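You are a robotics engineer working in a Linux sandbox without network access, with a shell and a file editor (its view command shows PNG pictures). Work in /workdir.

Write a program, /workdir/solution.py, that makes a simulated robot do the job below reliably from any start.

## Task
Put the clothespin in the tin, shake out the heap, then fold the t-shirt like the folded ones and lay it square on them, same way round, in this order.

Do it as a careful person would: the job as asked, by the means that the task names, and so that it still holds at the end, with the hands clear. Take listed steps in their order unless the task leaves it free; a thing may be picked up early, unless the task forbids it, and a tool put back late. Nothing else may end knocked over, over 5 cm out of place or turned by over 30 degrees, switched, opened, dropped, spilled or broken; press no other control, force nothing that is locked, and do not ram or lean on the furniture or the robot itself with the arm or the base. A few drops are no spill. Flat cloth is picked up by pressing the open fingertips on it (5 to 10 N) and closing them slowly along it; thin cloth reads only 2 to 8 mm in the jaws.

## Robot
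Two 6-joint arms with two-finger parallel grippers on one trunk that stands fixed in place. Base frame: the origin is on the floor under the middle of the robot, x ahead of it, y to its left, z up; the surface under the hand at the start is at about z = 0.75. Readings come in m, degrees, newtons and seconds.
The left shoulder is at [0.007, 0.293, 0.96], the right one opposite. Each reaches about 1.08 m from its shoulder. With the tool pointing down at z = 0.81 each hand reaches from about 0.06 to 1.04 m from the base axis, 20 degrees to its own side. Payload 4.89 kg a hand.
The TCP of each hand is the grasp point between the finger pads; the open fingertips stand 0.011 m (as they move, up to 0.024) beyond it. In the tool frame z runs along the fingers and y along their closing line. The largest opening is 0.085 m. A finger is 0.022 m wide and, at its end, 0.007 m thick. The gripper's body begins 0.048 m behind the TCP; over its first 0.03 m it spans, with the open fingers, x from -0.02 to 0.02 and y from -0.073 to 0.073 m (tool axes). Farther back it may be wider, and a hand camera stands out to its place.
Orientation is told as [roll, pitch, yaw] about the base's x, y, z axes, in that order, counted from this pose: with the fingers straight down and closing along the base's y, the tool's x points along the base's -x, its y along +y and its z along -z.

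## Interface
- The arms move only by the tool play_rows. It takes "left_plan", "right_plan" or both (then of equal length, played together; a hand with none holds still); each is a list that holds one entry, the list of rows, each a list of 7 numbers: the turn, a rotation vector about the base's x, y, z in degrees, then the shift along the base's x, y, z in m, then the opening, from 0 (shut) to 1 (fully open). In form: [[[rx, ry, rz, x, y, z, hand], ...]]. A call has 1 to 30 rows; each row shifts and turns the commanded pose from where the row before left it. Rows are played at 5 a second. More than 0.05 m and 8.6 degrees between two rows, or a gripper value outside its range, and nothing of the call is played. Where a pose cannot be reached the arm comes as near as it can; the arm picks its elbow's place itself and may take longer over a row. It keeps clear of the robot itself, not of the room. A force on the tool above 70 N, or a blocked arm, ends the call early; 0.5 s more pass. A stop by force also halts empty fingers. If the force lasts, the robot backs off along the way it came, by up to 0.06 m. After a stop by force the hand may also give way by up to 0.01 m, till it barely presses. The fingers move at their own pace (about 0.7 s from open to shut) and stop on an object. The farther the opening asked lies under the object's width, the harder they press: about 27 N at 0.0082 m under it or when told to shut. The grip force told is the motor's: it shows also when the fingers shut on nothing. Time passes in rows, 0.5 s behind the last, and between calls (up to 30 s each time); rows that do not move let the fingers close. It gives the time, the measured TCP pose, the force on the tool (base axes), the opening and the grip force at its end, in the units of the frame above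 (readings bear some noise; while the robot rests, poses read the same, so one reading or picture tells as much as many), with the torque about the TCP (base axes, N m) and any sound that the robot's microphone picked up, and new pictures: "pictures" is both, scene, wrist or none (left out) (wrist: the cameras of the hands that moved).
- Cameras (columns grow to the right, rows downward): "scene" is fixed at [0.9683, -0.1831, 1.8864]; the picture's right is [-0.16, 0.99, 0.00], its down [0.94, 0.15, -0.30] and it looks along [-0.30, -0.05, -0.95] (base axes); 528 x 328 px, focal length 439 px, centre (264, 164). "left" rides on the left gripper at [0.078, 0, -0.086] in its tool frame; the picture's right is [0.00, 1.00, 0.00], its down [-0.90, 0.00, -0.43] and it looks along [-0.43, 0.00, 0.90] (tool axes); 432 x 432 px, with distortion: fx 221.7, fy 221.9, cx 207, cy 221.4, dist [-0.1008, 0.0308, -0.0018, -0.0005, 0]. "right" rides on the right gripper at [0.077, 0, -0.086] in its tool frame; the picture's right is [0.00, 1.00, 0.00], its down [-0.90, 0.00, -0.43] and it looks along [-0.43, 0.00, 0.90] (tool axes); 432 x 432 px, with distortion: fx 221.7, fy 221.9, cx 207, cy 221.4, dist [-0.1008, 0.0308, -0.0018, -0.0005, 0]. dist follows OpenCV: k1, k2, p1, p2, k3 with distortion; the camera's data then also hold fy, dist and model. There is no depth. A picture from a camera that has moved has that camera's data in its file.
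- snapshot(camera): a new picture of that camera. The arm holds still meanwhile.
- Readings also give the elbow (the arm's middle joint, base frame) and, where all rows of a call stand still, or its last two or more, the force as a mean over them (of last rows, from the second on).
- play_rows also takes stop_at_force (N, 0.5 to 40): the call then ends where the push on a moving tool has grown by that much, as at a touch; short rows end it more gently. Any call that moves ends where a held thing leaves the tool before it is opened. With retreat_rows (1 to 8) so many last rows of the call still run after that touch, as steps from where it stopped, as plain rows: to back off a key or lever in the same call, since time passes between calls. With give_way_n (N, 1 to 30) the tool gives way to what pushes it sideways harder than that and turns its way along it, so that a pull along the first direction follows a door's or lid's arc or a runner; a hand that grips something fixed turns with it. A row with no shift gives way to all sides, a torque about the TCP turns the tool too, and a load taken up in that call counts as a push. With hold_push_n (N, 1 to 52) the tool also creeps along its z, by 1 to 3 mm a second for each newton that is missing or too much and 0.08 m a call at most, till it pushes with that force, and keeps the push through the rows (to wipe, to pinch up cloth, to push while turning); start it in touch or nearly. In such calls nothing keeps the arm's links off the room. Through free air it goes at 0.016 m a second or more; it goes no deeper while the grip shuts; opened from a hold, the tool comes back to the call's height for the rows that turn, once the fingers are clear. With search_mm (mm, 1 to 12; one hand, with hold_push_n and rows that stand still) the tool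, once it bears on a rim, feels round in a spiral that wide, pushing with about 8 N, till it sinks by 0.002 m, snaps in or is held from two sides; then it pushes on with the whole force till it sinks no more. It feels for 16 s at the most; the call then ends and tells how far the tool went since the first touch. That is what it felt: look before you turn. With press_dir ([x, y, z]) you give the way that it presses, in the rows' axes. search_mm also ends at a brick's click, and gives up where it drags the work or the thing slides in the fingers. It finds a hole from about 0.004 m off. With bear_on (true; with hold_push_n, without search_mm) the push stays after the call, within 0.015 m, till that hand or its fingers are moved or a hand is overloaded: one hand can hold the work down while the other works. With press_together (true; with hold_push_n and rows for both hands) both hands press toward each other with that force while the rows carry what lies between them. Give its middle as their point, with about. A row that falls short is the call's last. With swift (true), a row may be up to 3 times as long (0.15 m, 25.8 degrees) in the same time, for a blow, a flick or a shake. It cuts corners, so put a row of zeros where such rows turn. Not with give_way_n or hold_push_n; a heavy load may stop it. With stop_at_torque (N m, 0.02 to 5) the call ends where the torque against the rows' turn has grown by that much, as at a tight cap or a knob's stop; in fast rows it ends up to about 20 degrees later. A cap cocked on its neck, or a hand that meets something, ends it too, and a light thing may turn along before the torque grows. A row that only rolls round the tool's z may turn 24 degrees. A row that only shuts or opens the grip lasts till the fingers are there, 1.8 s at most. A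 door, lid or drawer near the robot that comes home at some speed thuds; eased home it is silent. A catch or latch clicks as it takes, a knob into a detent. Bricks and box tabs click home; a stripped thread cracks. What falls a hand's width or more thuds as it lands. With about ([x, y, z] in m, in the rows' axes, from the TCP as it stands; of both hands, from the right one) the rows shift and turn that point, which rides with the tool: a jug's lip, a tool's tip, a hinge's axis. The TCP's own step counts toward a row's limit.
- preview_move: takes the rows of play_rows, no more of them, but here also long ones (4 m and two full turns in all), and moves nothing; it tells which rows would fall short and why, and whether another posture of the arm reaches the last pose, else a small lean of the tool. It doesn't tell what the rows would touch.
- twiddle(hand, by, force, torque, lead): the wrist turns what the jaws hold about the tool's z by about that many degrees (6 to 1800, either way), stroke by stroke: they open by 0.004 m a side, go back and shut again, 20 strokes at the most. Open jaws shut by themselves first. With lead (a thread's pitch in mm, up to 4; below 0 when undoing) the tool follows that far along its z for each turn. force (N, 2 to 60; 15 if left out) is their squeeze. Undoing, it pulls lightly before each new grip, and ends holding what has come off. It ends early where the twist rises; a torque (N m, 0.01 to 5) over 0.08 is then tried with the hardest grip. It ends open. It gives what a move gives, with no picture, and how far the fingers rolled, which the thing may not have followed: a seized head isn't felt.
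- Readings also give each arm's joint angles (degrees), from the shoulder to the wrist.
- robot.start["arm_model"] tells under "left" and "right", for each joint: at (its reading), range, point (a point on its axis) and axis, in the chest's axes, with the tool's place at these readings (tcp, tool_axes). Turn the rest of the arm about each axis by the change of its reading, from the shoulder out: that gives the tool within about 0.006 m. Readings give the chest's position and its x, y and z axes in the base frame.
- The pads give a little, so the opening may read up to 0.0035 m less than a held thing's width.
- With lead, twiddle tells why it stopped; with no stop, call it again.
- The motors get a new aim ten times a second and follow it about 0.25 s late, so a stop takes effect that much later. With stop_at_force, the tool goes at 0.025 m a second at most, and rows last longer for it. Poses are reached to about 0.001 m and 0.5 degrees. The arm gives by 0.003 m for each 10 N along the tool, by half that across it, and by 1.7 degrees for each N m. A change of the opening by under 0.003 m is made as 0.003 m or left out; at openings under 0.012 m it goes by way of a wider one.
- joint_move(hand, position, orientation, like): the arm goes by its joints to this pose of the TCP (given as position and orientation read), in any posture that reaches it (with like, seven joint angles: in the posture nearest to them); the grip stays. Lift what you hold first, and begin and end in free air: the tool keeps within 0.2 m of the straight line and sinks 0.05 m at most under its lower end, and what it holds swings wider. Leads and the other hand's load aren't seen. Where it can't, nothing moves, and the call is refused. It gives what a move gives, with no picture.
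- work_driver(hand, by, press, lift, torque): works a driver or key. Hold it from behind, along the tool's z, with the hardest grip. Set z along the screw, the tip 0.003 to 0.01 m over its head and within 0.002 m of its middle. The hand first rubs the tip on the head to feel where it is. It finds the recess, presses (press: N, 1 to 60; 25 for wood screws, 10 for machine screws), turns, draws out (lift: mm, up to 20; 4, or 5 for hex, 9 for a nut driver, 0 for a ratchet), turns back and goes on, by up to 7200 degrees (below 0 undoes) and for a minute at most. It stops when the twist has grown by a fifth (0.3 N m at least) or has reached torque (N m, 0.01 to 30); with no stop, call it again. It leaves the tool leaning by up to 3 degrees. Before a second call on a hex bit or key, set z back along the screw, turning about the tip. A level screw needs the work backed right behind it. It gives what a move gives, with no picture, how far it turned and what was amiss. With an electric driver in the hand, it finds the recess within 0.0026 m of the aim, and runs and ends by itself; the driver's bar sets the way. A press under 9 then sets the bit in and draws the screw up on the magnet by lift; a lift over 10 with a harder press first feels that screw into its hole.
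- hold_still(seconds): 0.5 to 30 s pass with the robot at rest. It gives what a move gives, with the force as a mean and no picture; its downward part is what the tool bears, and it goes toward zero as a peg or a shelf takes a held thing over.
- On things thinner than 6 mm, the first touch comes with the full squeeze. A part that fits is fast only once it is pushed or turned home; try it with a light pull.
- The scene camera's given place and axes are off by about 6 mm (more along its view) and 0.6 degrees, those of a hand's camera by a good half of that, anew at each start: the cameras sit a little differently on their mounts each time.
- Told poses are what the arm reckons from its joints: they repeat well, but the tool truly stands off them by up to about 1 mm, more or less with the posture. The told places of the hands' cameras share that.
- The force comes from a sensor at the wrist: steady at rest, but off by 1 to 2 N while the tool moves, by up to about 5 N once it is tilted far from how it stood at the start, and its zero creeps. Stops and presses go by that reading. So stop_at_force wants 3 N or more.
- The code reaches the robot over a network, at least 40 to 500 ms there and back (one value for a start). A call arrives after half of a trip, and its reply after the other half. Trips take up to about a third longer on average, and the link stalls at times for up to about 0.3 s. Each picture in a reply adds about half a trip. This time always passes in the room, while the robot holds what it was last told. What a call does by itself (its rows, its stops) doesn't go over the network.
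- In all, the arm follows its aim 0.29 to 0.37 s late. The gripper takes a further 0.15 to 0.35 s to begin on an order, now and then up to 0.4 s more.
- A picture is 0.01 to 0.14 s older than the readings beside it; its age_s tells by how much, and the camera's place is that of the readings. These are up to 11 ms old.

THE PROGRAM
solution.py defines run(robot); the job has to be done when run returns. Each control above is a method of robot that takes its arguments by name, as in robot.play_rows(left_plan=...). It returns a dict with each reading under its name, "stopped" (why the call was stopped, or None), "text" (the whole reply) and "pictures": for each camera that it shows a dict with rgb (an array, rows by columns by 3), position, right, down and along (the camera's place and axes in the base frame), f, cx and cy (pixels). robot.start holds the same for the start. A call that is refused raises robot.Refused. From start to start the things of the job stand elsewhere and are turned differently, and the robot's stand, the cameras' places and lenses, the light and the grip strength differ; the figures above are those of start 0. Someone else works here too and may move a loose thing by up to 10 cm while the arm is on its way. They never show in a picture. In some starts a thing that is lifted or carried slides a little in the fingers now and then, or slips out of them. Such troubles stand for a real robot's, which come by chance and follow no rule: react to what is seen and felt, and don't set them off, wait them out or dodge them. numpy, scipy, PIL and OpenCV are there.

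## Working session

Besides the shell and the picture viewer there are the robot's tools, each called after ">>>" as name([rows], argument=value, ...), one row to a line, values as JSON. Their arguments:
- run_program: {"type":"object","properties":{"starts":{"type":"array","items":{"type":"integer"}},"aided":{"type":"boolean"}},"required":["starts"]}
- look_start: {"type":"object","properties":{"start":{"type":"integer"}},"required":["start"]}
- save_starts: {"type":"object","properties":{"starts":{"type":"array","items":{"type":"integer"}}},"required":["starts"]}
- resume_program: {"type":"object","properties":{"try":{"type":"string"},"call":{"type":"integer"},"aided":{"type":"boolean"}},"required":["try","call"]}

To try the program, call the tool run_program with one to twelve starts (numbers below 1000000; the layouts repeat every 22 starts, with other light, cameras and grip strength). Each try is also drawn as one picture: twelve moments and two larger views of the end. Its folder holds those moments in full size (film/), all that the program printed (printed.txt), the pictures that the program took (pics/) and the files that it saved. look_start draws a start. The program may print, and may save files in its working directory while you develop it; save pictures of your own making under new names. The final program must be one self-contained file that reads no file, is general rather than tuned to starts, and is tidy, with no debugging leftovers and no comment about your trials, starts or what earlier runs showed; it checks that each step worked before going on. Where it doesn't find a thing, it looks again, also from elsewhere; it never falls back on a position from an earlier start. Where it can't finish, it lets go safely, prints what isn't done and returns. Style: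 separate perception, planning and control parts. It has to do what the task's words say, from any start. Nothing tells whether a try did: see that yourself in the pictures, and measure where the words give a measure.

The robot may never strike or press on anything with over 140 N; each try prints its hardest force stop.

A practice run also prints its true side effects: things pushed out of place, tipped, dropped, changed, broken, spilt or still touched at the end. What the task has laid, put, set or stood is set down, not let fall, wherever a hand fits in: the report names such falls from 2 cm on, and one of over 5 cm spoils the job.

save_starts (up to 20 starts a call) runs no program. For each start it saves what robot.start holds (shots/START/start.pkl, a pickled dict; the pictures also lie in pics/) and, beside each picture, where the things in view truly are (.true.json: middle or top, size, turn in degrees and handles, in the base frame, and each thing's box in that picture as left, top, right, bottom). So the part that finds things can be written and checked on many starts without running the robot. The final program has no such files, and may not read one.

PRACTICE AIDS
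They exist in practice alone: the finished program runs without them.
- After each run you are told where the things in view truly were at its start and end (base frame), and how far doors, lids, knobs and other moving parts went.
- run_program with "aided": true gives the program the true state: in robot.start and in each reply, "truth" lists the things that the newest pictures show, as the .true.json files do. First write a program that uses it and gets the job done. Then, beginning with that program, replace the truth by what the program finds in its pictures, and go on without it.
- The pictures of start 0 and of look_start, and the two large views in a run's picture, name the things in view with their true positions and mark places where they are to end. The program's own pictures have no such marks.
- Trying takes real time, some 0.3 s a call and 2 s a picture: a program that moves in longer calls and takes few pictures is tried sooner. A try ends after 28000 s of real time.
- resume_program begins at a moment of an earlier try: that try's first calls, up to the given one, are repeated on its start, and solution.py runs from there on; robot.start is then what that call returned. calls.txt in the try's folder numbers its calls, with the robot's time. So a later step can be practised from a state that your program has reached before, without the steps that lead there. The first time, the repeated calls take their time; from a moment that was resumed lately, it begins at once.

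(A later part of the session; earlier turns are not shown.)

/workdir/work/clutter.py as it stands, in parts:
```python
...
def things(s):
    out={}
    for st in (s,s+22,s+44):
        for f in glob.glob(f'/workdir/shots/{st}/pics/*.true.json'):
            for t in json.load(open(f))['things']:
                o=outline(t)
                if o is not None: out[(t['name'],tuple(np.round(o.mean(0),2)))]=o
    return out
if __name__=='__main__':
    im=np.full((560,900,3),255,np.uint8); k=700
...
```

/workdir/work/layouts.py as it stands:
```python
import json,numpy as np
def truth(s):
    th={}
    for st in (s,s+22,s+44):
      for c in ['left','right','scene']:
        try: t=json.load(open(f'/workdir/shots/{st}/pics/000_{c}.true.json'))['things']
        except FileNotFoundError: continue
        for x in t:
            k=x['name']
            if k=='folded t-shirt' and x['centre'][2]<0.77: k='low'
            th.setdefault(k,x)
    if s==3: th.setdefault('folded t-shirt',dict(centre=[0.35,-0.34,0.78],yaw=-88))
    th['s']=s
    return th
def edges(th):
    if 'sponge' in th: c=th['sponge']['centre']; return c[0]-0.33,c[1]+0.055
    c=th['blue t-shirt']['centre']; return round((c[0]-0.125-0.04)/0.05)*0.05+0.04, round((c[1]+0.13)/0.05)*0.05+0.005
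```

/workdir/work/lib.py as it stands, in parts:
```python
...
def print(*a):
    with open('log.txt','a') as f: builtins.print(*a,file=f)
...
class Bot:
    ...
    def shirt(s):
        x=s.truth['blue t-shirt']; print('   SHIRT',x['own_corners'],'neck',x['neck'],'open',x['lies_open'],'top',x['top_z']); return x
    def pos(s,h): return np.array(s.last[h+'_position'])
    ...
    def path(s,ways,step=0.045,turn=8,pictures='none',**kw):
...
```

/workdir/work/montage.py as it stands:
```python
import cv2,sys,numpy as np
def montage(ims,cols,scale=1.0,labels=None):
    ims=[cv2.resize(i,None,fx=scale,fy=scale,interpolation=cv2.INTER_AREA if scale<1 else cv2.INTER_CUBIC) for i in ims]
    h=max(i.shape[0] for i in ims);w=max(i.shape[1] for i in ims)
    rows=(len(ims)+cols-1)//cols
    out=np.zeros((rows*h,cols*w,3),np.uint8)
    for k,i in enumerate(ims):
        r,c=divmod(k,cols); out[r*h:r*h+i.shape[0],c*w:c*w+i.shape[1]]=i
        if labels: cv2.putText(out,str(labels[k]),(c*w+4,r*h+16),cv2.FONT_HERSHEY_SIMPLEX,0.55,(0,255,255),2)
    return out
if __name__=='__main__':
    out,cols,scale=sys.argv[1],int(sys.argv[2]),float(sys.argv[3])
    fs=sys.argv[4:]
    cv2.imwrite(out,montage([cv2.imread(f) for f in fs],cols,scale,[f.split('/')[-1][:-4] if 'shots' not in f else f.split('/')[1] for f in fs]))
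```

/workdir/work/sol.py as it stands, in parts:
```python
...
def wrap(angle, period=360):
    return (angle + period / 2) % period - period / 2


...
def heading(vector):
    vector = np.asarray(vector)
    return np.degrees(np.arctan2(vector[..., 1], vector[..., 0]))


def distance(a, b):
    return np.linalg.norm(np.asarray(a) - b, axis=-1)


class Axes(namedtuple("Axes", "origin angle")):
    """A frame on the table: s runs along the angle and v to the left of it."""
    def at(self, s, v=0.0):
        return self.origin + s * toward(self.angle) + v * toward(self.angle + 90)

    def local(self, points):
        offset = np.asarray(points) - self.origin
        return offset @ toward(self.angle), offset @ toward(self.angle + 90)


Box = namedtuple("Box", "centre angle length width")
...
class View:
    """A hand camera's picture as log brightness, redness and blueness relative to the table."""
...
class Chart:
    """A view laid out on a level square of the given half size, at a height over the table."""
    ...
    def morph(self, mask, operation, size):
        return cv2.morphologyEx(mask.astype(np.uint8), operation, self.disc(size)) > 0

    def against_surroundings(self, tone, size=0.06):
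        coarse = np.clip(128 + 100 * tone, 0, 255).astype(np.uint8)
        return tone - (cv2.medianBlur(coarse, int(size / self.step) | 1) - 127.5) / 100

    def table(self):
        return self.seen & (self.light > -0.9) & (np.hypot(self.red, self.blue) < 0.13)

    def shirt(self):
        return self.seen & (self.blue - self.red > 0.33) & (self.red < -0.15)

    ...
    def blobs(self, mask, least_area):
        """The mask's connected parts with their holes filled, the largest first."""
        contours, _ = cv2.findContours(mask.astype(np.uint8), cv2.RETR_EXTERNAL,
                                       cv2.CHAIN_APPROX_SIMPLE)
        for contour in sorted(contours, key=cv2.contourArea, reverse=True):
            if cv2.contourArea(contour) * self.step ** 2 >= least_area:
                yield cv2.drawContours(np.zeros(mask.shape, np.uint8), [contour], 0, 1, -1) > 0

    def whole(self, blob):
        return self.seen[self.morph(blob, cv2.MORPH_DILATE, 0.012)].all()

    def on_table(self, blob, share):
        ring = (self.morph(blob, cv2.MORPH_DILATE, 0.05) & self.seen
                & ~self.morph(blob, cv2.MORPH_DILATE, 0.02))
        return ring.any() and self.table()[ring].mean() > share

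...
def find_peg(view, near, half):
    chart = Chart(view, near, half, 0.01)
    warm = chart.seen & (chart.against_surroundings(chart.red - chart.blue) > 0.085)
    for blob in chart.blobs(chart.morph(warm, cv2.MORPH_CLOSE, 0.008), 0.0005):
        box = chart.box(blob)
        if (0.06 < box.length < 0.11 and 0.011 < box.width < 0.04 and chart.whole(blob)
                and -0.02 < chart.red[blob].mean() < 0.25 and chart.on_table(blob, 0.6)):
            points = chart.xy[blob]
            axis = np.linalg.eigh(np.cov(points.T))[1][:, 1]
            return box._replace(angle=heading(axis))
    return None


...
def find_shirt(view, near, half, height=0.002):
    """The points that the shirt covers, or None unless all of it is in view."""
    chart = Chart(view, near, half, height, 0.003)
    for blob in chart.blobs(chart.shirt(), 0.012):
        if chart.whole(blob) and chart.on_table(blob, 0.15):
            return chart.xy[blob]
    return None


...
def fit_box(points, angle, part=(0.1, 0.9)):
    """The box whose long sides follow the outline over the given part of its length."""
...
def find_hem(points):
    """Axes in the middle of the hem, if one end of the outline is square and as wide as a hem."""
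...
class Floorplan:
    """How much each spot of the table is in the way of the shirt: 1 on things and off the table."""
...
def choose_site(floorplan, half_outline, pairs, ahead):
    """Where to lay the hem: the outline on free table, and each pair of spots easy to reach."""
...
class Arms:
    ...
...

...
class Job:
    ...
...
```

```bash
        carry[:, LEAN] += shut[LEAN] * np.linspace(1, 0, len(carry))[:, None] ** 2
        poses = eased(hand, [moved(touch, up=0.08), touch, shut, *carry])
        if poses is not None:
            yield cost, Move(grip, poses[0], touch, shut, poses[3:])


def plan_pinches(tasks, hands=None):
    """Shares out one or two (grip, route) tasks; gives (cost, {hand: move}) or None."""
    plans = []
    for order in hands or itertools.permutations(SIDE, len(tasks)):
        options = [list(itertools.islice(pinch_options(hand, *task), 14 if len(tasks) > 1 else 1))
                   for hand, task in zip(order, tasks)]
        bias = sum(0.3 * distance(grip.point, arm_base(h)) for h, (grip, _) in zip(order, tasks))
        for choice in sorted(itertools.product(*options), key=lambda c: sum(o[0] for o in c)):
            moves = {hand: option[1] for hand, option in zip(order, choice)}
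            paths = {hand: np.vstack([m.hover, m.touch, m.carry]) for hand, m in moves.items()}
            if len(moves) == 1 or clearance(paths["left"], paths["right"]) > 0.006:
                plans.append((bias + sum(option[0] for option in choice), moves))
                break
    return min(plans, key=lambda plan: plan[0], default=None)


def fold_route(grip, crease, landing):
    """An arc that takes the grip over to its mirror image; the crease's s points to the grip."""
    radius, along = crease.local(grip.point)
    shares = np.linspace(0, 1, 7)[1:]
    poses = [pose(crease.at(radius * np.cos(np.pi * t), along),
                  0.004 + (landing - 0.004) * t + 0.75 * radius * np.sin(np.pi * t),
                  grip.heading, 30 * t * toward(crease.angle), 0) for t in shares]
    return Route(np.array(poses), 1 - 2 * shares)


def lay_route(grip, site, v, outward, profile):
    """Up from the grip, then along the site through the profile's (s, height, lean)."""
    yaw = grip.heading + wrap(outward - grip.heading)
    poses = [pose(site.at(s, v), height, yaw, lean * toward(site.angle), 0)
             for s, height, lean in profile]
    lift = pose(grip.point, 0.06, grip.heading, gap=0)
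    rise = straight(lift, poses[0], 4)[:3]
    rise[:, 2] += (poses[0][2] - lift[2]) * np.array([0.2, 0.25, 0.2])
    return Route(np.vstack([lift, rise, poses]), np.r_[1, 0.75, 0.5, 0.25, np.zeros(len(poses))])


HANG = 4    # the pose of a lay route at which the cloth hangs free

# The shirt is laid out twice. Hung from the sleeves and drawn forward, it shows its hem;
# hung from the hem and drawn back, it lies flat. Outlines and spots are (s, v) from the hem.
SLEEVE_SPAN = 0.4
SLEEVE_PROFILE = [(0.0, 0.43, 0), (-0.1, 0.33, 0), (-0.09, 0.26, 0), (0.07, 0.07, 0),
                  (0.22, 0.02, 0)]
SLEEVE_OUTLINE = [(-0.08, 0.17), (0.1, 0.17), (0.16, 0.235), (0.24, 0.235)]
SLEEVE_SPOTS = [([(-0.1, 0.2), (0.22, 0.2)], [(-0.1, -0.2), (0.22, -0.2)])]
FLAT_OUTLINE = [(-0.005, 0.165), (0.23, 0.165), (0.29, 0.225), (0.34, 0.22), (0.42, 0.15)]
FLAT_SPOTS = [([(0.03, 0.145), (0.4, 0.145)], [(0.03, -0.145), (0.4, -0.145)]),
              ([(0.03, 0.135)], [(0.31, 0.195), (0.31, -0.01)]),
              ([(0.03, -0.135)], [(0.31, -0.195), (0.31, 0.01)]),
              ([(0.37, 0.065)], [(0.37, -0.065)])]


def hem_profile(far):
    return [(0.3, 0.46, 0), (far, 0.42, 0), (0.33, 0.31, 0), (0.19, 0.17, 5), (0.1, 0.075, 15),
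            (0.03, 0.014, 25)]


def corner_grip(points, corner, depth=0.036):
    outward = corner_heading(points, corner)
    return Grip(corner - depth * toward(outward), outward, depth, (0, 15, -15, 30, -30, 45, -45),
                0.002)


def plan_hang_by_ends(points, floorplan):
    """Both far ends of the cloth go up, and it is drawn out on the free part of the table."""
    grips = [corner_grip(points, end) for end in sorted(far_ends(points), key=lambda p: -p[1])]
    for site in choose_site(floorplan, SLEEVE_OUTLINE, SLEEVE_SPOTS, 0)[:5]:
        tasks = [(grip, lay_route(grip, site, side * SLEEVE_SPAN / 2, site.angle + side * 90,
                                  SLEEVE_PROFILE)) for grip, side in zip(grips, (1, -1))]
        plan = plan_pinches(tasks, [("left", "right")])
        if plan:
            return site, plan[1]
    return None


def plan_tug(points, floorplan):
    """One hand pulls an end toward the free table, so that the other hand can get at it."""
    goal = choose_site(floorplan, SLEEVE_OUTLINE, SLEEVE_SPOTS, 0)[0].at(0.05)
    grip = corner_grip(points, min(far_ends(points), key=lambda end: distance(end, goal)))
    way = toward(heading(goal - grip.point))
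    poses = [pose(grip.point + s * way, 0.02, grip.heading, gap=0) for s in (0.02, 0.1, 0.18)]
    plan = plan_pinches([(grip, Route(np.array(poses), np.ones(3)))])
    return plan and plan[1]


def plan_hang_by_hem(hem, corners, face_up, floorplan):
    """The hem goes up by its corners, and the shirt is laid flat on its face."""
    grips = [Grip(corner + Axes(np.zeros(2), hem.angle).at(0.03, -side * 0.016), hem.angle + 180,
                  0.03, tuple(-side * turn for turn in (0, 15, 30, 45)))
             for corner, side in zip(corners, (1, -1))]
    half = distance(grips[0].point, grips[1].point) / 2
    sides = (-1, 1) if face_up else (1, -1)
    for ahead in (0, 180):
        order = [("left" if side * toward(ahead)[0] > 0 else "right") for side in sides]
        for site in choose_site(floorplan, FLAT_OUTLINE, FLAT_SPOTS, ahead)[:5]:
            for far in (0.47, 0.44, 0.41, 0.38):
                outward = site.angle + (0 if face_up else 180)
                tasks = [(grip, lay_route(grip, site, side * half, outward, hem_profile(far)))
                         for grip, side in zip(grips, sides)]
                plan = plan_pinches(tasks, [order])
                if plan:
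                    return site, plan[1]
    return None


def plan_side_fold(points, body, side, half_width):
    """What lies beyond the half width on this side of the body's axes is turned in."""
    crease = Axes(body.at(0, side * half_width), body.angle + side * 90)
    flap = points[crease.local(points)[0] > 0.012]
    corner, cuff = (outermost(flap, crease.angle + side * turn) for turn in (60, -15))
    inward, up = -toward(crease.angle), toward(body.angle)
    grips = [Grip(corner + 0.027 * inward + 0.022 * up, crease.angle, 0.027,
                  tuple(side * turn for turn in (0, 15, 30, 45, -15))),
             Grip(cuff + 0.029 * inward, crease.angle, 0.029, (0, 15, -15, 30, -30))]
    if distance(corner, cuff) < 0.1:
        grips = grips[1:]
    tasks = [(grip, fold_route(grip, crease, 0.016)) for grip in grips]
    plan = plan_pinches(tasks) or plan_pinches(tasks[:1])
    return plan and plan[1]


def plan_cross_fold(points, strip, length):
    """The shoulders go over onto the hem, so that the chest lies on top at this length."""
    axes = Axes(strip.centre, strip.angle)
    crease = Axes(axes.at(strip.length / 2 - length - 0.008), strip.angle)
    s, v = axes.local(points)
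    tasks = []
    for side in (1, -1):
        across = side * (strip.width / 2 - 0.022)
        top = s[abs(v - across) < 0.006].max()
        grip = Grip(axes.at(top - 0.028, across), strip.angle, 0.028,
                    tuple(side * turn for turn in (0, 15, 30, 45)), 0.002)
        tasks.append((grip, fold_route(grip, crease, 0.022)))
    plan = plan_pinches(tasks)
    return plan and plan[1]


def plan_stacking(packet, base, pile, top):
    """One hand takes the packet by its fold, lets it hang, and draws it out on the pile."""
    source, target = Axes(packet.centre, packet.angle), Axes(pile.centre, pile.angle)
    grip = Grip(source.at(0.04 - packet.length / 2), packet.angle + 180, 0.04, (0,), base + 0.002)
    end = 0.032 - packet.length / 2
    plans = []
    for turn in wrap(pile.angle - packet.angle) + np.array([0, 360, -360]):
        lift = [pose(grip.point + s * toward(packet.angle), base + height, grip.heading, gap=0)
                for s, height in ((0.015, 0.055), (0.065, 0.125), (0.1, 0.29 - base))]
        lay = [pose(target.at(end + s), top + height, grip.heading + turn,
                    lean * toward(pile.angle), 0)
               for s, height, lean in ((0.21, 0.245, 0), (0.21, 0.195, 0), (0.135, 0.14, 10),
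                                       (0.045, 0.06, 22), (0, 0.02, 32))]
        poses = np.vstack([lift, straight(lift[-1], lay[0], 8), lay[1:]])
        if abs(turn) < 270:
            plans.append(plan_pinches([(grip, Route(poses, np.zeros(len(poses))))]))
    plans = [plan for plan in plans if plan]
    return min(plans, key=lambda plan: plan[0])[1] if plans else None


def plan_peg(peg, tin):
    """A hand, its pose round the peg, and its pose with the peg lying along the tin."""
    options = []
    for hand, flip, lean in itertools.product(SIDE, (0, 180), (0, 10, -10, 20, -20, 30, -30)):
        yaw = unwound(hand, peg.centre, peg.angle + flip)
        turn = wrap(tin.angle - yaw, 180)
        for twist in (turn, turn - np.sign(turn) * 180):
            take = pose(peg.centre, 0.003 + 0.011 * abs(np.sin(np.radians(lean))), yaw,
                        lean * toward(yaw), 0.05)
            put = pose(tin.centre, take[2] - TABLE + 0.006, yaw + twist,
                       lean * toward(yaw + twist), 0)
            path = np.vstack([take, straight(moved(take, up=0.06), moved(put, up=0.06), 4), put])
            postures = Postures(hand, path)
            if postures.fits.all() and (abs(np.diff(postures.roll)) < 180).all():
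                cost = abs(lean) / 10 + abs(twist) / 90 + distance(tin.centre, arm_base(hand))
                options.append((cost + abs(yaw) / 200, hand, take, put))
    if not options:
        raise Trouble("no hand reaches both the clothespin and the tin")
    return min(options, key=lambda option: option[0])[1:]


# ------------------------------------------------------------------------------------- control

class Arms:
    """Plays routes on the robot and keeps track of where the hands were sent."""

    def __init__(self, robot):
        self.robot = robot
        self.reply = robot.start
        self.sent = {hand: self.measured(hand, self.opening(hand)) for hand in SIDE}

    def opening(self, hand):
        return min(self.reply[hand + "_opening"], OPEN)

    def force(self, hand):
        return np.array(self.reply[hand + "_force"])

    def measured(self, hand, gap):
        turn = Rotation.from_euler("xyz", self.reply[hand + "_orientation"], degrees=True)
        along = turn.apply([0, 0, -1])
        lean = toward(heading(along)) * np.degrees(np.arccos(np.clip(-along[2], -1, 1)))
        level = Rotation.from_rotvec([-lean[1], lean[0], 0], degrees=True) * turn
        tip = self.reply[hand + "_position"] + along * tip_lead(gap)
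        yaw = unwound(hand, tip[:2], heading(level.apply([1, 0, 0])))
        return np.r_[tip, yaw, lean, gap]

    def view(self, hand):
        picture = self.robot.snapshot(camera=hand)["pictures"][hand]
        return View(picture, self.opening(hand))

    def follow(self, routes, step=0.045, turn=8.0, **options):
        """Takes the hands through their poses together; tells whether they got to the end."""
        paths = {hand: [self.sent[hand]] for hand in routes}
        for stage in zip(*routes.values()):
            changes = [abs(end - paths[hand][-1]) for hand, end in zip(routes, stage)]
            angle = max(np.linalg.norm(change[3:6]) for change in changes)
            shift = max(np.linalg.norm(change[:3]) + 0.2 * change[GAP] for change in changes)
            count = max(1, int(np.ceil(max(angle / turn, (shift + 0.0004 * angle) / step))))
            for hand, end in zip(routes, stage):
                paths[hand].extend(straight(paths[hand][-1], end, count))
        rows = {}
        for hand, path in paths.items():
            path = np.array(path)
            tcp, turns = tool_frames(path)
            rows[hand] = np.c_[(turns[1:] * turns[:-1].inv()).as_rotvec(degrees=True),
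                               np.diff(tcp, axis=0), np.clip(path[1:, GAP] / OPEN, 0, 1)]
        if step > 0.05:
            options["swift"] = True
        for first in range(0, len(path) - 1, 30):
            plans = {hand + "_plan": [r[first:first + 30].tolist()] for hand, r in rows.items()}
            self.reply = self.robot.play_rows(**plans, pictures="none", **options)
            arrived = not self.reply["stopped"]
            for hand, path in paths.items():
                aim = path[min(first + 30, len(path) - 1)]
                now = self.measured(hand, aim[GAP])
                arrived &= distance(now[:3], aim[:3]) < 0.015
                pressing = arrived and self.force(hand)[2] > 2.5
                self.sent[hand] = aim if pressing else now
            if not arrived:
                return False
        return True

    def travel(self, goals):
        """Takes empty hands through free air, by way of their rests if there is no other way."""
        rests = {hand: rest_pose(hand) for hand in SIDE}
        for legs in ([goals], [rests, goals]):
            for leg in legs:
                routes = plan_travel(self.sent, leg)
                if not routes or not self.follow(self.thinned(routes), 0.12, 22):
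                    break
            else:
                return
        raise Trouble("the hands cannot get there")

    def thinned(self, routes):
        """The routes without the poses that a swift row can skip."""
        last, keep = dict(self.sent), []
        count = len(next(iter(routes.values())))
        for index in range(count):
            ahead = [abs(route[min(index + 1, count - 1)] - last[hand])
                     for hand, route in routes.items()]
            if index % 10 in (0, 8, 9) or any(np.linalg.norm(change[:3]) > 0.1
                                              or np.linalg.norm(change[3:6]) > 20
                                              for change in ahead):
                if any(abs(route[index] - last[hand]).max() > 1e-3 for hand, route in routes.items()):
                    keep.append(index)
                    last = {hand: route[index] for hand, route in routes.items()}
        return {hand: route[keep or [-1]] for hand, route in routes.items()}

    def look(self, target, height, hands=SIDE):
        hand, goal = plan_look(target, height, hands)
        self.travel({hand: goal, OTHER[hand]: rest_pose(OTHER[hand], target)})
        return self.view(hand)

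    def holds(self, hand):
        return self.opening(hand) > 0.0012

    def pinch(self, moves):
        """Presses the open fingertips on the cloth and sweeps the outer one in."""
        goals = {hand: move.hover for hand, move in moves.items()}
        for hand, move in moves.items():
            goals.setdefault(OTHER[hand], rest_pose(OTHER[hand], move.carry[-1]))
        self.travel(goals)
        if not all(shows_edge(self.view(hand), move.grip) for hand, move in moves.items()):
            raise Trouble("the cloth is no longer where it was")
        empty = dict(moves)
        for attempt in range(3):
            inward = {hand: -0.004 * attempt * toward(move.grip.heading)
                      for hand, move in empty.items()}
            self.follow({hand: [moved(move.touch, inward[hand], up) for up in (0.015, 0.005, 0)]
                         for hand, move in empty.items()})
            routes = {}
            for hand, move in empty.items():
                up = np.clip((self.force(hand)[2] - 6.5 - 2 * attempt) * 0.00043, -0.003, 0.01)
                routes[hand] = straight(moved(move.touch, inward[hand], up),
                                        moved(move.shut, inward[hand], up + 0.001), 3)
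            self.follow(routes)
            empty = {hand: move for hand, move in empty.items() if not self.holds(hand)}
            if not empty:
                return
            self.follow({hand: [moved(move.shut, up=0.02), moved(move.touch, up=0.02)]
                         for hand, move in empty.items()})
        raise Trouble("the fingers do not get hold of the cloth")

    def carry(self, routes, step=0.04, **options):
        if not self.follow(routes, step, **options) or not all(map(self.holds, routes)):
            raise Trouble("the cloth slipped or the hands were held up")

    def pull_taut(self):
        """Parts the hands till the cloth between them pulls, then eases off; gives the span."""
        way = toward(heading(self.sent["left"] - self.sent["right"]))
        more = (0.52 - distance(self.sent["left"][:2], self.sent["right"][:2])) / 2
        self.follow({hand: [moved(self.sent[hand], SIDE[hand] * more * way)] for hand in SIDE},
                    stop_at_force=4)
        self.carry({hand: [moved(self.sent[hand], -SIDE[hand] * 0.01 * way)] for hand in SIDE})
        return distance(self.sent["left"][:2], self.sent["right"][:2])

    def shake(self):
        self.carry({hand: [moved(self.sent[hand], up=up) for up in (-0.09, -0.09, 0, 0) * 2]
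                    for hand in SIDE}, 0.14)

    def release(self, routes, gap=0.03):
        """Opens while drawing on along each route's last step, so that the pinch falls flat."""
        ways = {hand: toward(heading(route[-1] - route[-2])) for hand, route in routes.items()}
        stages = ((0.003, 0.002), (0.006, 0.003), (0.01, 0.004), (0.03, 0.035), (0.03, 0.08))
        routes = {hand: np.array([moved(self.sent[hand], ways[hand] * s, up, gap)
                                  for s, up in stages]) for hand in routes}
        for hand, route in routes.items():
            within = eased(hand, route)
            routes[hand] = route if within is None else within
        self.follow(routes)

    def let_go(self):
        """Sets down whatever the hands hold and lifts them clear."""
        full = [hand for hand in SIDE if self.sent[hand][GAP] == 0 and self.holds(hand)]
        if full:
            self.follow({hand: [moved(self.sent[hand], up=TABLE + 0.015 - self.sent[hand][2])]
                         for hand in full}, stop_at_force=6)
        self.follow({hand: [moved(self.sent[hand], up=0.003, gap=0.04)] * 2
                     + [moved(self.sent[hand], up=max(0, TABLE + CLEAR - self.sent[hand][2]),
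                              gap=0.04)] for hand in SIDE})


# ----------------------------------------------------------------------------------------- job

class Job:
    LOOKOUTS = [(0.6, 0.0), (0.6, -0.45), (0.6, 0.45), (0.4, -0.3), (0.4, 0.6), (0.85, -0.3),
                (0.85, 0.3), (0.4, 0.1)]

    def __init__(self, robot):
        self.arms = Arms(robot)
        self.views = [View(robot.start["pictures"][hand], self.arms.opening(hand))
                      for hand in SIDE if hand in robot.start["pictures"]]
        self.shirt_at = None

    def locate(self, name, finder, height, near=None):
        """Finds a thing and measures it from above; gives what was found and that view."""
        def middle(found):
            return found.centre if isinstance(found, Box) else found.mean(0)

        def sightings():
            if near is not None:
                yield near
            views = itertools.chain(self.views[:-5:-1], (self.look(np.array(spot), 0.55)
                                                         for spot in self.LOOKOUTS))
            for view in views:
                found = finder(view, np.add(view.picture["position"][:2], (0.1, 0)), 0.6)
                if found is not None:
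                    yield middle(found)

        for spot in sightings():
            for rise in (0, 0.1):
                view = self.look(spot, height + rise)
                found = finder(view, spot, 0.42)
                if found is not None and (rise or distance(middle(found), spot) < 0.08):
                    return found, view
                spot = spot if found is None else middle(found)
        raise Trouble(name + " is nowhere to be seen")

    def look(self, spot, height):
        self.views.append(self.arms.look(spot, height))
        return self.views[-1]

    def see_shirt(self, height=0.52, level=0.002):
        points, view = self.locate("the t-shirt", lambda *where: find_shirt(*where, level), height,
                                   self.shirt_at)
        self.shirt_at = points.mean(0)
        return points, view

    def attempt(self, step, tries):
        for left in reversed(range(tries)):
            try:
                return step()
            except (Trouble, self.arms.robot.Refused) as trouble:
                print("trouble:", trouble)
                self.arms.let_go()
                if not left:
                    raise

    def put_peg_in_tin(self):
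        arms = self.arms
        tin, view = self.locate("the tin", find_tin, 0.33)
        if shows_peg_in(view, tin):
            return
        peg, _ = self.locate("the clothespin", find_peg, 0.33)
        for _ in range(4):
            hand, take, put = plan_peg(peg, tin)
            arms.travel({hand: moved(take, up=0.09, gap=OPEN),
                         OTHER[hand]: rest_pose(OTHER[hand], peg.centre)})
            expected, peg = peg, find_peg(arms.view(hand), peg.centre, 0.2)
            if peg is None:
                peg, _ = self.locate("the clothespin", find_peg, 0.33, expected.centre)
            elif distance(peg.centre, expected.centre) < 0.015:
                break
        take[:2] = peg.centre
        arms.follow({hand: [moved(take, up=0.025)]})
        arms.follow({hand: [take]}, stop_at_force=8)
        arms.follow({hand: [moved(take, gap=0)]})
        if not 0.01 < arms.opening(hand) < 0.025:
            raise Trouble("the fingers missed the clothespin")
        over = moved(put, up=0.05)
        arms.carry({hand: [moved(take, up=0.055, gap=0), over]})
        arms.follow({hand: [moved(put, up=0.012)]})
        arms.follow({hand: [moved(put, up=-0.002)]}, stop_at_force=5)
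        arms.follow({hand: [moved(arms.sent[hand], gap=0.032)]})
        arms.follow({hand: [moved(put, up=0.08, gap=0.032)]})
        tin, view = self.locate("the tin", find_tin, 0.33, tin.centre)
        if not shows_peg_in(view, tin):
            raise Trouble("the clothespin is not in the tin")

    def survey(self):
        self.pile, _ = self.locate("the pile", find_pile, 0.38)
        points, _ = self.see_shirt(0.45)
        middle = (self.pile.centre + self.shirt_at) / 2 + (0.08, 0)
        self.floorplan = Floorplan(self.look(middle, 0.6), middle)

    def hang_and_lay(self, site, moves):
        arms = self.arms
        arms.pinch(moves)
        planned = distance(*(move.carry[HANG, :2] for move in moves.values()))
        way = toward(heading(moves["left"].carry[HANG] - moves["right"].carry[HANG]))
        start = min(planned, distance(*(move.grip.point for move in moves.values())) + 0.06) - 0.02

        def narrowed(hand, poses, span):
            poses = moved(poses, SIDE[hand] * way * (span - planned) / 2)
            within = eased(hand, poses)
            return poses if within is None else within

        arms.carry({hand: np.vstack([move.carry[:1], narrowed(hand, move.carry[1:HANG + 1], start)])
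                    for hand, move in moves.items()})
        span = arms.pull_taut()
        arms.shake()
        routes = {hand: narrowed(hand, move.carry[HANG + 1:], span) for hand, move in moves.items()}
        arms.carry(routes, 0.048)
        arms.release(routes, 0.04)
        self.shirt_at = site.at(0.18)

    def shake_out(self):
        """Hangs, shakes and lays the shirt till it lies flat on its face; gives its axes."""
        for _ in range(10):
            points, view = self.see_shirt()
            found = find_hem(points)
            if found:
                hem, *corners = found
                face_up = shows_print(view, points)
                body = fit_box(points, hem.angle, (0.08, 0.52))
                area = len(points) * 0.003 ** 2
                print("body", body, "area", area, face_up)
                if not face_up and body.length > 1.17 * body.width and body.width > 0.29:
                    return Axes(body.centre, body.angle), points
                plan = plan_hang_by_hem(hem, corners, face_up, self.floorplan)
            else:
                plan = plan_hang_by_ends(points, self.floorplan)
            if plan:
                self.hang_and_lay(*plan)
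            else:
                self.move_cloth(plan_tug(points, self.floorplan))
        raise Trouble("the t-shirt does not come to lie flat")

    def move_cloth(self, moves, step=0.035, gap=0.03):
        if not moves:
            raise Trouble("the hands do not reach the cloth")
        self.arms.pinch(moves)
        routes = {hand: move.carry for hand, move in moves.items()}
        self.arms.carry(routes, step)
        self.arms.release(routes, gap)

    def fold(self):
        body, points = self.shake_out()
        half_width = self.pile.width / 2 + 0.003
        for side in (1, -1):
            for _ in range(3):
                self.move_cloth(plan_side_fold(points, body, side, half_width))
                points, _ = self.see_shirt(level=0.008)
                if np.percentile(side * body.local(points)[1], 99.7) < half_width + 0.014:
                    break
            else:
                raise Trouble("a side does not stay folded")
        strip = fit_box(points, body.angle)
        print("strip", strip)
        self.move_cloth(plan_cross_fold(points, strip, self.pile.length + 0.005), gap=0.035)
        self.shirt_at = Axes(strip.centre, strip.angle).at(-0.12)
        points, _ = self.see_shirt(0.42, 0.015)
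        packet = fit_box(points, strip.angle + 180)
        print("packet", packet)
        return packet

    def stack(self, packet):
        pile, _ = self.locate("the pile", find_pile, 0.38, self.pile.centre)
        print("pile", pile)
        self.move_cloth(plan_stacking(packet, 0.0, pile, 0.042), 0.035, 0.045)
        self.shirt_at = pile.centre
        points, _ = self.see_shirt(0.42, 0.06)
        print("laid", fit_box(points, pile.angle))


def run(robot):
    job = Job(robot)
    job.attempt(job.put_peg_in_tin, 4)
    job.survey()
    job.stack(job.fold())
    job.arms.travel({hand: rest_pose(hand) for hand in SIDE})
E
cat > work/t7.py <<'E'
import sys; sys.path.insert(0,'/workdir/work')
import sol, pickle, numpy as np, time
from layouts import *
from sol import *
res={'peg':[],'tin':[],'pile':[],'heap':[]}
for s in range(60):
    d=pickle.load(open(f'/workdir/shots/{s}/start.pkl','rb')); th=truth(s%22)
    for h in('left','right'):
        p=d['pictures'][h]; v=View(p,0.085); c=np.add(p['position'][:2],(0.1,0))
        for k,f,t in(('peg',find_peg,'clothespin'),('tin',find_tin,'tin'),('pile',find_pile,'folded t-shirt'),('heap',find_shirt,'blue t-shirt')):
            b=f(v,c,0.6); T=th[t]; tc=np.array(T['centre'][:2])
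            r={'peg':0.05,'tin':0.075,'pile':0.13,'heap':0.15}[k]
            ch=Chart(v,tc,r,0.02); vis=ch.seen.all()
            if b is None:
                if vis: print('miss',k,s,h)
                continue
            if k=='heap':
                if distance(b.mean(0),tc)>0.12: print('wrong heap',s,h)
                continue
            e=b.centre-tc; a=wrap(b.angle-T['yaw']-(90 if k=='pile' else 0),360 if k=='pile' else 180)
            if np.hypot(*e)>0.02 or abs(a)>8: print('off',k,s,h,np.round(e,3),round(a))
            else: res[k].append((*e*1000,a,b.length*1000,b.width*1000))
for k,r in res.items():
    if r: print(k,len(r),np.round(np.mean(r,0),1),np.round(np.std(r,0),1))
E
time python3 work/t7.py
```

```text
Traceback (most recent call last):
  File "/workdir/work/t7.py", line 11, in <module>
    b=f(v,c,0.6); T=th[t]; tc=np.array(T['centre'][:2])
                    ~~^^^
KeyError: 'tin'

real	0m0.798s
user	0m0.700s
sys	0m0.141s
```

```bash
cd /workdir; sed -i "s/('tin',find_tin,'tin')/('tin',find_tin,'peg tin')/; s/tc=np.array(T\['centre'\]\[:2\])/tc=np.array(T.get('centre',T.get('top'))[:2])/; s/b=f(v,c,0.6); T=th\[t\]/b=f(v,c,0.6); T=th[t]/" work/t7.py; time python3 work/t7.py
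```

```text
off peg 2 left [0.107 0.457] 59
wrong heap 3 left
off peg 5 left [0.147 0.456] 15
off peg 18 left [0.14 0.48] 46
off peg 20 right [ 0.446 -0.443] -17
off peg 23 right [-0.21   0.086] -29
off peg 32 left [0.1   0.476] 13
off peg 33 left [-0.205  0.368] 16
off peg 36 right [ 0.518 -0.187] 64
off peg 37 left [0.092 0.488] -8
off peg 43 left [0.12 0.51] -75
off peg 45 left [0.096 0.463] -21
wrong heap 47 left
off peg 49 left [0.148 0.452] 17
off peg 50 left [0.124 0.491] -16
off peg 52 left [0.155 0.46 ] 48
off peg 57 left [0.097 0.519] 14
off peg 59 left [0.096 0.491] -9
peg 71 [-2.2 -1.3  1.3 83.1 22.1] [3.8 3.2 1.4 3.5 3.2]
tin 18 [ -3.7  -1.1  -0.2 128.9  96.9] [5.5 3.3 1.  5.1 5.5]
pile 11 [ -6.4  -2.7   1.6 212.6 176.3] [4.4 4.4 0.5 3.2 2.8]
real	0m18.917s
user	0m15.808s
sys	0m4.544s
```

```bash
cd /workdir; cat > work/t8.py <<'E'
import sys; sys.path.insert(0,'/workdir/work')
import sol, pickle, numpy as np, time
from layouts import *
from sol import *
good=[]
for s in range(60):
    d=pickle.load(open(f'/workdir/shots/{s}/start.pkl','rb')); th=truth(s%22)
    for h in('left','right'):
        p=d['pictures'][h]; v=View(p,0.085); c=np.add(p['position'][:2],(0.1,0))
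        chart = Chart(v, c, 0.6, 0.01)
        W=chart.against_surroundings(chart.red - chart.blue)
        warm = chart.seen & (W > 0.085)
        for blob in chart.blobs(chart.morph(warm, cv2.MORPH_CLOSE, 0.008), 0.0005):
            box = chart.box(blob)
            if 0.06 < box.length < 0.11 and 0.011 < box.width < 0.04 and chart.whole(blob):
                ring = (chart.morph(blob, cv2.MORPH_DILATE, 0.05) & chart.seen & ~chart.morph(blob, cv2.MORPH_DILATE, 0.02))
                f=[box.length,box.width,blob.sum()*4e-6/box.length/box.width,chart.red[blob].mean(),chart.blue[blob].mean(),chart.light[blob].mean(),W[blob].mean(),chart.table()[ring].mean()]
                if distance(box.centre,th['clothespin']['centre'][:2])<0.03: good.append(f)
                elif f[-1]>0.4: print(s,h,np.round(f,3))
np.set_printoptions(suppress=True)
print(len(good)); print(np.round(np.percentile(good,[0,5,50,95,100],axis=0),3))
E
python3 work/t8.py
```

```text
2 left [ 0.068  0.019  0.914 -0.004 -0.313 -0.885  0.316  0.615]
5 left [ 0.068  0.016  0.866 -0.003 -0.305 -0.574  0.289  0.722]
6 right [ 0.067  0.034  0.449  0.194 -0.007 -0.334  0.105  0.815]
6 right [ 0.09   0.02   0.56   0.141 -0.211 -1.237  0.261  0.528]
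9 right [ 0.066  0.029  0.556  0.179  0.001 -0.347  0.123  1.   ]
18 left [ 0.068  0.018  0.864  0.013 -0.352 -0.617  0.345  0.743]
19 right [ 0.066  0.025  0.43   0.197 -0.005 -0.337  0.102  0.707]
20 right [ 0.061  0.034  0.554  0.171  0.001 -0.358  0.138  0.997]
23 right [ 0.09   0.023  0.585  0.137 -0.178 -1.014  0.181  0.792]
24 left [ 0.068  0.02   0.932 -0.006 -0.354 -0.928  0.34   0.596]
28 right [ 0.064  0.038  0.436  0.207  0.    -0.355  0.107  0.788]
29 left [ 0.11   0.026  0.797  0.173 -0.255 -1.288  0.214  0.484]
29 left [ 0.1    0.026  0.686  0.166 -0.233 -1.154  0.22   0.462]
31 right [ 0.061  0.02   0.744  0.175  0.001 -0.315  0.116  0.982]
32 left [ 0.068  0.023  0.853  0.012 -0.396 -0.782  0.376  0.743]
32 right [ 0.072  0.022  0.634  0.11  -0.153 -1.146  0.175  0.512]
33 left [ 0.063  0.028  0.461  0.137 -0.184 -0.943  0.16   0.656]
36 right [ 0.062  0.033  0.692  0.197  0.002 -0.353  0.105  0.796]
37 left [ 0.068  0.018  0.944  0.005 -0.312 -0.514  0.293  0.74 ]
40 right [ 0.108  0.02   0.62   0.176 -0.228 -0.886  0.113  0.434]
42 left [ 0.072  0.026  0.669  0.134 -0.144 -0.79   0.173  0.609]
43 left [ 0.068  0.019  0.818  0.01  -0.34  -0.624  0.325  0.73 ]
45 left [ 0.073  0.028  0.799  0.008 -0.378 -0.729  0.351  0.747]
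45 left [ 0.065  0.028  0.395  0.121 -0.13  -1.037  0.146  0.595]
49 left [ 0.066  0.012  0.965  0.008 -0.259 -0.73   0.268  0.728]
50 left [ 0.066  0.013  0.911 -0.008 -0.307 -0.713  0.295  0.688]
51 left [ 0.098  0.032  0.582  0.169 -0.24  -1.068  0.22   0.441]
52 left [ 0.086  0.028  0.628  0.167 -0.232 -1.024  0.233  0.459]
52 left [ 0.07   0.021  0.815  0.01  -0.335 -0.582  0.316  0.741]
54 right [ 0.11   0.014  0.668  0.155 -0.184 -0.761  0.1    0.457]
57 left [ 0.066  0.016  0.898  0.011 -0.332 -0.628  0.32   0.685]
59 left [ 0.066  0.014  0.98   0.011 -0.299 -0.533  0.298  0.726]
72
[[ 0.076  0.017  0.615  0.046 -0.159 -0.631  0.127  1.   ]
 [ 0.079  0.018  0.754  0.051 -0.139 -0.434  0.13   1.   ]
 [ 0.082  0.021  0.887  0.059 -0.114 -0.293  0.147  1.   ]
 [ 0.09   0.029  0.93   0.076 -0.094 -0.183  0.187  1.   ]
 [ 0.093  0.031  1.023  0.082 -0.087 -0.136  0.206  1.   ]]
```

```bash
cd /workdir; python3 - <<'E'
import re
s=open('work/sol.py').read()
s=s.replace("""                and -0.02 < chart.red[blob].mean() < 0.25 and chart.on_table(blob, 0.6)):
""","""                and 0 < chart.red[blob].mean() < 0.125 and -0.22 < chart.blue[blob].mean() < -0.04
                and chart.light[blob].mean() > -0.85 and chart.on_table(blob, 0.55)):
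""")
s=s.replace("""    for blob in chart.blobs(chart.shirt(), 0.012):
        if chart.whole""","""    for blob in chart.blobs(chart.shirt(), 0.02):
        if chart.whole""")
open('work/sol.py','w').write(s)
E
python3 work/t7.py
cat > work/plantest.py <<'E'
import sys; sys.path.insert(0,'/workdir/work')
import sol, pickle, numpy as np, time, cv2
from layouts import *
from clutter import things
from sol import *
np.set_printoptions(suppress=True,precision=2,linewidth=200)
def poly_points(P):
    lo=P.min(0)-0.01; n=((P.max(0)+0.01-lo)/0.003).astype(int)
    m=cv2.fillPoly(np.zeros(n,np.uint8),[np.round((P-lo)/0.003)[:,::-1].astype(np.int32)],1)
    return np.argwhere(m)*0.003+lo
fixed={}
for s in range(22):
    e=np.array(edges(truth(s)))
    for (n,_),o in things(s).items():
        if n not in('blue t-shirt','folded t-shirt','tin','peg tin','clothespin'): fixed[(n,tuple(np.round((o-e).mean(0),2)))]=o-e
def rect(t):
    a=Axes(np.array(t.get('centre',t.get('top'))[:2]),t['yaw']); l,w=t['size'][0]/2+0.003,t['size'][1]/2+0.003
    return np.array([a.at(l,w),a.at(l,-w),a.at(-l,-w),a.at(-l,w)])
def floorplan(s):
    th=truth(s); e=np.array(edges(th)); f=Floorplan.__new__(Floorplan); c=e+[0.22,-0.5]
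    t=np.arange(-0.65,0.65,0.004); xy=np.stack(np.meshgrid(c[0]+t,c[1]+t,indexing='ij'),-1)
    free=((xy[...,0]>e[0])&(xy[...,1]<e[1])&(xy[...,0]<e[0]+0.6)).astype(np.uint8)
    th['folded t-shirt'].setdefault('size',[0.189,0.229])
    for o in [o+e for o in fixed.values()]+[rect(th['folded t-shirt']),rect(th['peg tin'])]:
        cv2.fillPoly(free,[np.round((o-xy[0,0])/0.004)[:,::-1].astype(np.int32)],0)
    room=cv2.distanceTransform(free,cv2.DIST_L2,5)*0.004
    f.xy,f.step=xy[::2,::2],0.008; f.crowding=(np.clip(1-room/0.035,0,1)**2)[::2,::2]; return f,th,e
v=View(pickle.load(open('/workdir/shots/8/start.pkl','rb'))['pictures']['left'],0.085); heap8=find_shirt(v,[0.5,0.25],0.3)
def heap(th):
    def ax(t): A,B=np.array(t['own_corners'])[2:,:2]; return Axes(B,heading(A-B))
    s,w=ax(truth(8)['blue t-shirt']).local(heap8); return ax(th['blue t-shirt']).at(s[:,None],w[:,None])
def shape(site,half,other=None):
    return poly_points(np.array([site.at(s,v) for s,v in half]+[site.at(s,-v) for s,v in (other or half)[::-1]]))
FLAT=[(0,0.16),(0.25,0.16),(0.245,0.185),(0.3,0.222),(0.37,0.16),(0.4,0.06)]; STRIP=[(0,0.091),(0.39,0.091),(0.4,0.06)]
def show(name,m):
    if not m: return name+':FAIL'
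    return name+':'+'/'.join('%s%+.0f,l%.0f'%(h[0],wrap(heading(x.touch-x.shut)-x.grip.heading),np.hypot(*x.shut[4:6]))+',e%.0f'%np.hypot(*x.carry[-1,4:6]) for h,x in m.items())
if __name__=='__main__':
  for s in map(int,sys.argv[1:]) if len(sys.argv)>1 else range(22):
    t0=time.time(); f,th,e=floorplan(s); out=[]
    pts=heap(th); p=plan_hang_by_ends(pts,f)
    if not p:
        m=plan_tug(pts,f); out.append(show('tug',m)); site=choose_site(f,SLEEVE_OUTLINE,SLEEVE_SPOTS,0)[0]
    else: site=p[0]; out.append(show('L1',p[1]))
    out.append('%s%+.0f'%(site.origin-e,site.angle))
    hem,*cs=find_hem(shape(site,[(0,0.16),(0.15,0.16),(0.22,0.22),(0.24,0.16)]))
    p=plan_hang_by_hem(hem,cs,False,f)
    if p: site=p[0]; out.append(show('L2',p[1])+' far%.2f'%site.local(p[1]['left'].carry[5,:2])[0])
    else: out.append('L2:FAIL'); site=choose_site(f,FLAT_OUTLINE,FLAT_SPOTS,0)[0]
    out.append('%s%+.0f'%(site.origin-e,site.angle))
    for side in(1,-1): out.append(show('S%d'%side,plan_side_fold(shape(site,FLAT),site,side,0.091)))
    pts=shape(site,STRIP); out.append(show('X',plan_cross_fold(pts,fit_box(pts,site.angle),0.218)))
    T=th['folded t-shirt']; pile=Box(np.array(T['centre'][:2]),T['yaw']+90,0.213,0.177)
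    out.append(show('T',plan_stacking(Box(site.at(0.06),site.angle+180,0.218,0.185),0,pile,0.042)))
    P=th['clothespin'];N=th['peg tin']
    h,a,b=plan_peg(Box(np.array(P['centre'][:2]),P['yaw'],0,0),Box(np.array(N['top'][:2]),N['yaw'],0,0)); out.append('peg:%s,l%.0f'%(h[0],np.hypot(*a[4:6])))
    print(s,*out,'%.0fs'%(time.time()-t0),flush=True)
E
python3 work/plantest.py
```

```text
wrong heap 47 left
peg 72 [-2.2 -1.2  1.3 83.2 22. ] [3.7 3.2 1.4 3.5 3.2]
tin 18 [ -3.7  -1.1  -0.2 128.9  96.9] [5.5 3.3 1.  5.1 5.5]
pile 11 [ -6.4  -2.7   1.6 212.6 176.3] [4.4 4.4 0.5 3.2 2.8]
0 L1:l+0,l0,e8/r-0,l0,e0 [ 0.12 -0.5 ]+0 L2:l+0,l0,e25/r+0,l0,e25 far0.47 [ 0.03 -0.5 ]+5 S1:r+0,l0,e30/l+0,l0,e32 S-1:l-15,l28,e30/r+0,l0,e30 X:l+30,l42,e30/r+0,l0,e30 T:r-0,l0,e32 peg:r,l0 2s
1 L1:l+0,l0,e14/r+0,l0,e0 [ 0.11 -0.49]+0 L2:l+0,l0,e25/r+0,l0,e25 far0.44 [ 0.03 -0.46]+5 S1:l+0,l0,e15/r+0,l0,e30 S-1:l-45,l35,e30/r+0,l0,e30 X:l+45,l42,e30/r+0,l0,e30 T:r+0,l0,e32 peg:r,l0 1s
2 L1:l+0,l0,e0/r+0,l10,e0 [ 0.13 -0.5 ]+0 L2:l+0,l0,e25/r+0,l0,e25 far0.47 [ 0.04 -0.53]+5 S1:r+0,l0,e30/l+0,l0,e18 S-1:l+0,l0,e30/r+0,l0,e30 X:l+0,l20,e30/r+0,l0,e30 T:r+0,l0,e32 peg:r,l0 1s
3 L1:l-0,l0,e0/r+0,l10,e0 [ 0.2  -0.51]+0 L2:l+0,l0,e25/r+0,l0,e13 far0.47 [ 0.04 -0.55]+5 S1:r+0,l0,e30/l+0,l0,e30 S-1:l-0,l0,e30/r+0,l0,e30 X:l+0,l0,e30/r+0,l0,e26 T:l+0,l0,e32 peg:r,l0 2s
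4 L1:l+0,l0,e0/r+15,l42,e0 [ 0.25 -0.57]+15 L2:l+0,l0,e15/r+0,l0,e25 far0.47 [ 0.08 -0.62]+15 S1:r+0,l0,e30/l+0,l0,e30 S-1:r+0,l0,e30/l-0,l0,e30 X:l-0,l0,e29/r-0,l0,e30 T:l-0,l0,e32 peg:r,l0 2s
5 L1:l+0,l0,e0/r+0,l10,e56 [ 0.16 -0.52]+0 L2:l+0,l0,e25/r+0,l0,e25 far0.47 [ 0.04 -0.56]+5 S1:r+0,l0,e30/l+0,l0,e30 S-1:r-0,l0,e30/l+0,l0,e30 X:l+0,l0,e30/r+0,l0,e30 T:l+0,l0,e32 peg:r,l0 1s
6 L1:l-0,l0,e0/r+0,l0,e0 [ 0.19 -0.52]+0 L2:l+0,l0,e25/r+0,l0,e23 far0.47 [ 0.04 -0.54]+5 S1:r+0,l0,e30/l+0,l0,e15 S-1:l-0,l0,e30/r+0,l0,e30 X:l-0,l10,e30/r+0,l0,e16 T:r-0,l0,e32 peg:r,l0 1s
7 L1:l+0,l0,e0/r-0,l0,e0 [ 0.15 -0.52]+0 L2:l+0,l0,e25/r+0,l0,e25 far0.47 [ 0.04 -0.56]+5 S1:r+0,l0,e30/l+0,l0,e20 S-1:l-0,l0,e30/r+0,l0,e30 X:l+0,l0,e30/r+0,l0,e26 T:r-0,l0,e28 peg:r,l0 1s
8 L1:l+0,l0,e0/r-0,l0,e0 [ 0.12 -0.52]+0 L2:l+0,l0,e25/r+0,l0,e25 far0.47 [ 0.04 -0.56]+5 S1:r+0,l0,e30/l+0,l0,e20 S-1:l-0,l0,e30/r+0,l0,e30 X:l+0,l0,e30/r+0,l0,e26 T:r-0,l0,e30 peg:r,l0 1s
9 tug:l-0,l0,e0 [ 0.11 -0.49]+0 L2:l+0,l0,e10/r+0,l0,e25 far0.47 [ 0.03 -0.5 ]+0 S1:l+0,l0,e30 S-1:l+0,l0,e30/r+0,l0,e21 X:FAIL T:l+0,l0,e32 peg:l,l0 2s
10 L1:l+0,l0,e0/r-0,l0,e0 [ 0.11 -0.51]+0 L2:l+0,l0,e25/r+0,l0,e25 far0.47 [ 0.03 -0.51]+5 S1:r+0,l0,e30/l+0,l0,e23 S-1:l+0,l0,e30/r+0,l0,e30 X:l+15,l35,e30/r-15,l20,e30 T:r-0,l0,e32 peg:r,l0 1s
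11 L1:l-0,l0,e0/r-0,l0,e4 [ 0.13 -0.52]+15 L2:l+0,l0,e25/r+0,l0,e25 far0.47 [ 0.03 -0.53]+10 S1:r-0,l0,e30/l+0,l0,e28 S-1:l-15,l20,e30/r+0,l10,e27 X:l+30,l35,e30/r-30,l35,e30 T:r+0,l0,e32 peg:r,l0 1s
12 L1:l+0,l0,e0/r+0,l10,e0 [ 0.18 -0.52]+0 L2:l+0,l0,e25/r+0,l0,e13 far0.47 [ 0.04 -0.55]+5 S1:r+0,l0,e30/l+0,l0,e19 S-1:l-0,l0,e30/r+0,l0,e30 X:l+0,l0,e30/r-0,l0,e11 T:r-0,l0,e22 peg:r,l0 1s
13 L1:l+0,l0,e0/r-0,l0,e0 [ 0.11 -0.5 ]+0 L2:l+0,l0,e25/r+0,l0,e25 far0.47 [ 0.04 -0.53]+5 S1:r+0,l0,e30/l+0,l0,e16 S-1:l+0,l0,e30/r+0,l0,e30 X:l+0,l10,e30/r+0,l0,e30 T:r-0,l0,e32 peg:r,l0 1s
14 L1:l+0,l0,e0/r+0,l10,e0 [ 0.2  -0.51]+0 L2:l+0,l0,e25/r+0,l0,e11 far0.47 [ 0.04 -0.54]+5 S1:r+0,l0,e30/l+0,l0,e30 S-1:l-0,l0,e30/r+0,l0,e30 X:l+0,l0,e30/r+0,l0,e15 T:r+0,l0,e9 peg:r,l0 1s
15 L1:l+0,l0,e0/r-0,l10,e0 [ 0.19 -0.49]-5 L2:l+0,l0,e25/r-0,l0,e25 far0.47 [ 0.04 -0.51]+5 S1:r+0,l0,e30/l+0,l0,e24 S-1:l+0,l0,e30/r+0,l0,e30 X:l+0,l0,e30/r+0,l0,e30 T:r+0,l0,e32 peg:r,l0 1s
16 L1:l+0,l0,e0/r+0,l10,e0 [ 0.15 -0.5 ]+0 L2:l+0,l0,e25/r+0,l0,e25 far0.47 [ 0.04 -0.53]+5 S1:r+0,l0,e30/l+0,l0,e22 S-1:l+0,l0,e30/r+0,l0,e26 X:l+0,l10,e30/r-15,l10,e30 T:r+0,l0,e32 peg:r,l0 1s
17 L1:l+0,l0,e0/r+0,l10,e0 [ 0.11 -0.49]+0 L2:l+0,l0,e25/r+0,l0,e25 far0.47 [ 0.04 -0.52]+5 S1:r+0,l0,e30/l+0,l0,e24 S-1:l+0,l0,e30/r+0,l0,e30 X:l+0,l0,e30/r+0,l0,e30 T:r+0,l0,e32 peg:r,l0 1s
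18 L1:l-0,l0,e0/r+0,l10,e0 [ 0.19 -0.51]+0 L2:l+0,l0,e25/r+0,l0,e25 far0.47 [ 0.04 -0.52]+5 S1:r+0,l0,e30/l+0,l0,e23 S-1:l+0,l0,e30/r+0,l0,e24 X:l+0,l0,e30/r-15,l20,e30 T:r+0,l0,e32 peg:r,l0 1s
19 L1:l-0,l0,e0/r+0,l0,e0 [ 0.15 -0.52]+0 L2:l+0,l0,e25/r+0,l0,e25 far0.47 [ 0.04 -0.55]+5 S1:r+0,l0,e30/l+0,l0,e30 S-1:l-0,l0,e30/r+0,l0,e30 X:l+0,l0,e30/r+0,l0,e30 T:r+0,l0,e26 peg:r,l0 1s
20 tug:l-0,l0,e0 [ 0.13 -0.46]-10 L2:l+0,l0,e25/r-0,l0,e10 far0.47 [ 0.11 -1.15]-10 S1:r+0,l0,e30/l-0,l0,e20 S-1:l+0,l0,e30/r-0,l0,e30 X:l+15,l28,e30/r+0,l0,e11 T:r-0,l0,e32 peg:l,l0 2s
21 L1:l-0,l0,e0/r+0,l0,e0 [ 0.2  -0.49]+0 L2:l+0,l0,e25/r+0,l0,e25 far0.47 [ 0.03 -0.48]+0 S1:r+0,l0,e30/l+0,l0,e22 S-1:l+0,l0,e30/r+0,l0,e30 X:l+0,l0,e30/r+0,l0,e30 T:r+0,l0,e26 peg:r,l0 1s
```

```bash
cd /workdir; python3 work/montage.py work/o.png 2 1 shots/20/pics/000_scene.png shots/9/pics/000_scene.png shots/4/pics/000_scene.png shots/3/pics/000_scene.png shots/20/pics/000_right.png shots/9/pics/000_right.png
```

```text
(no output)
```

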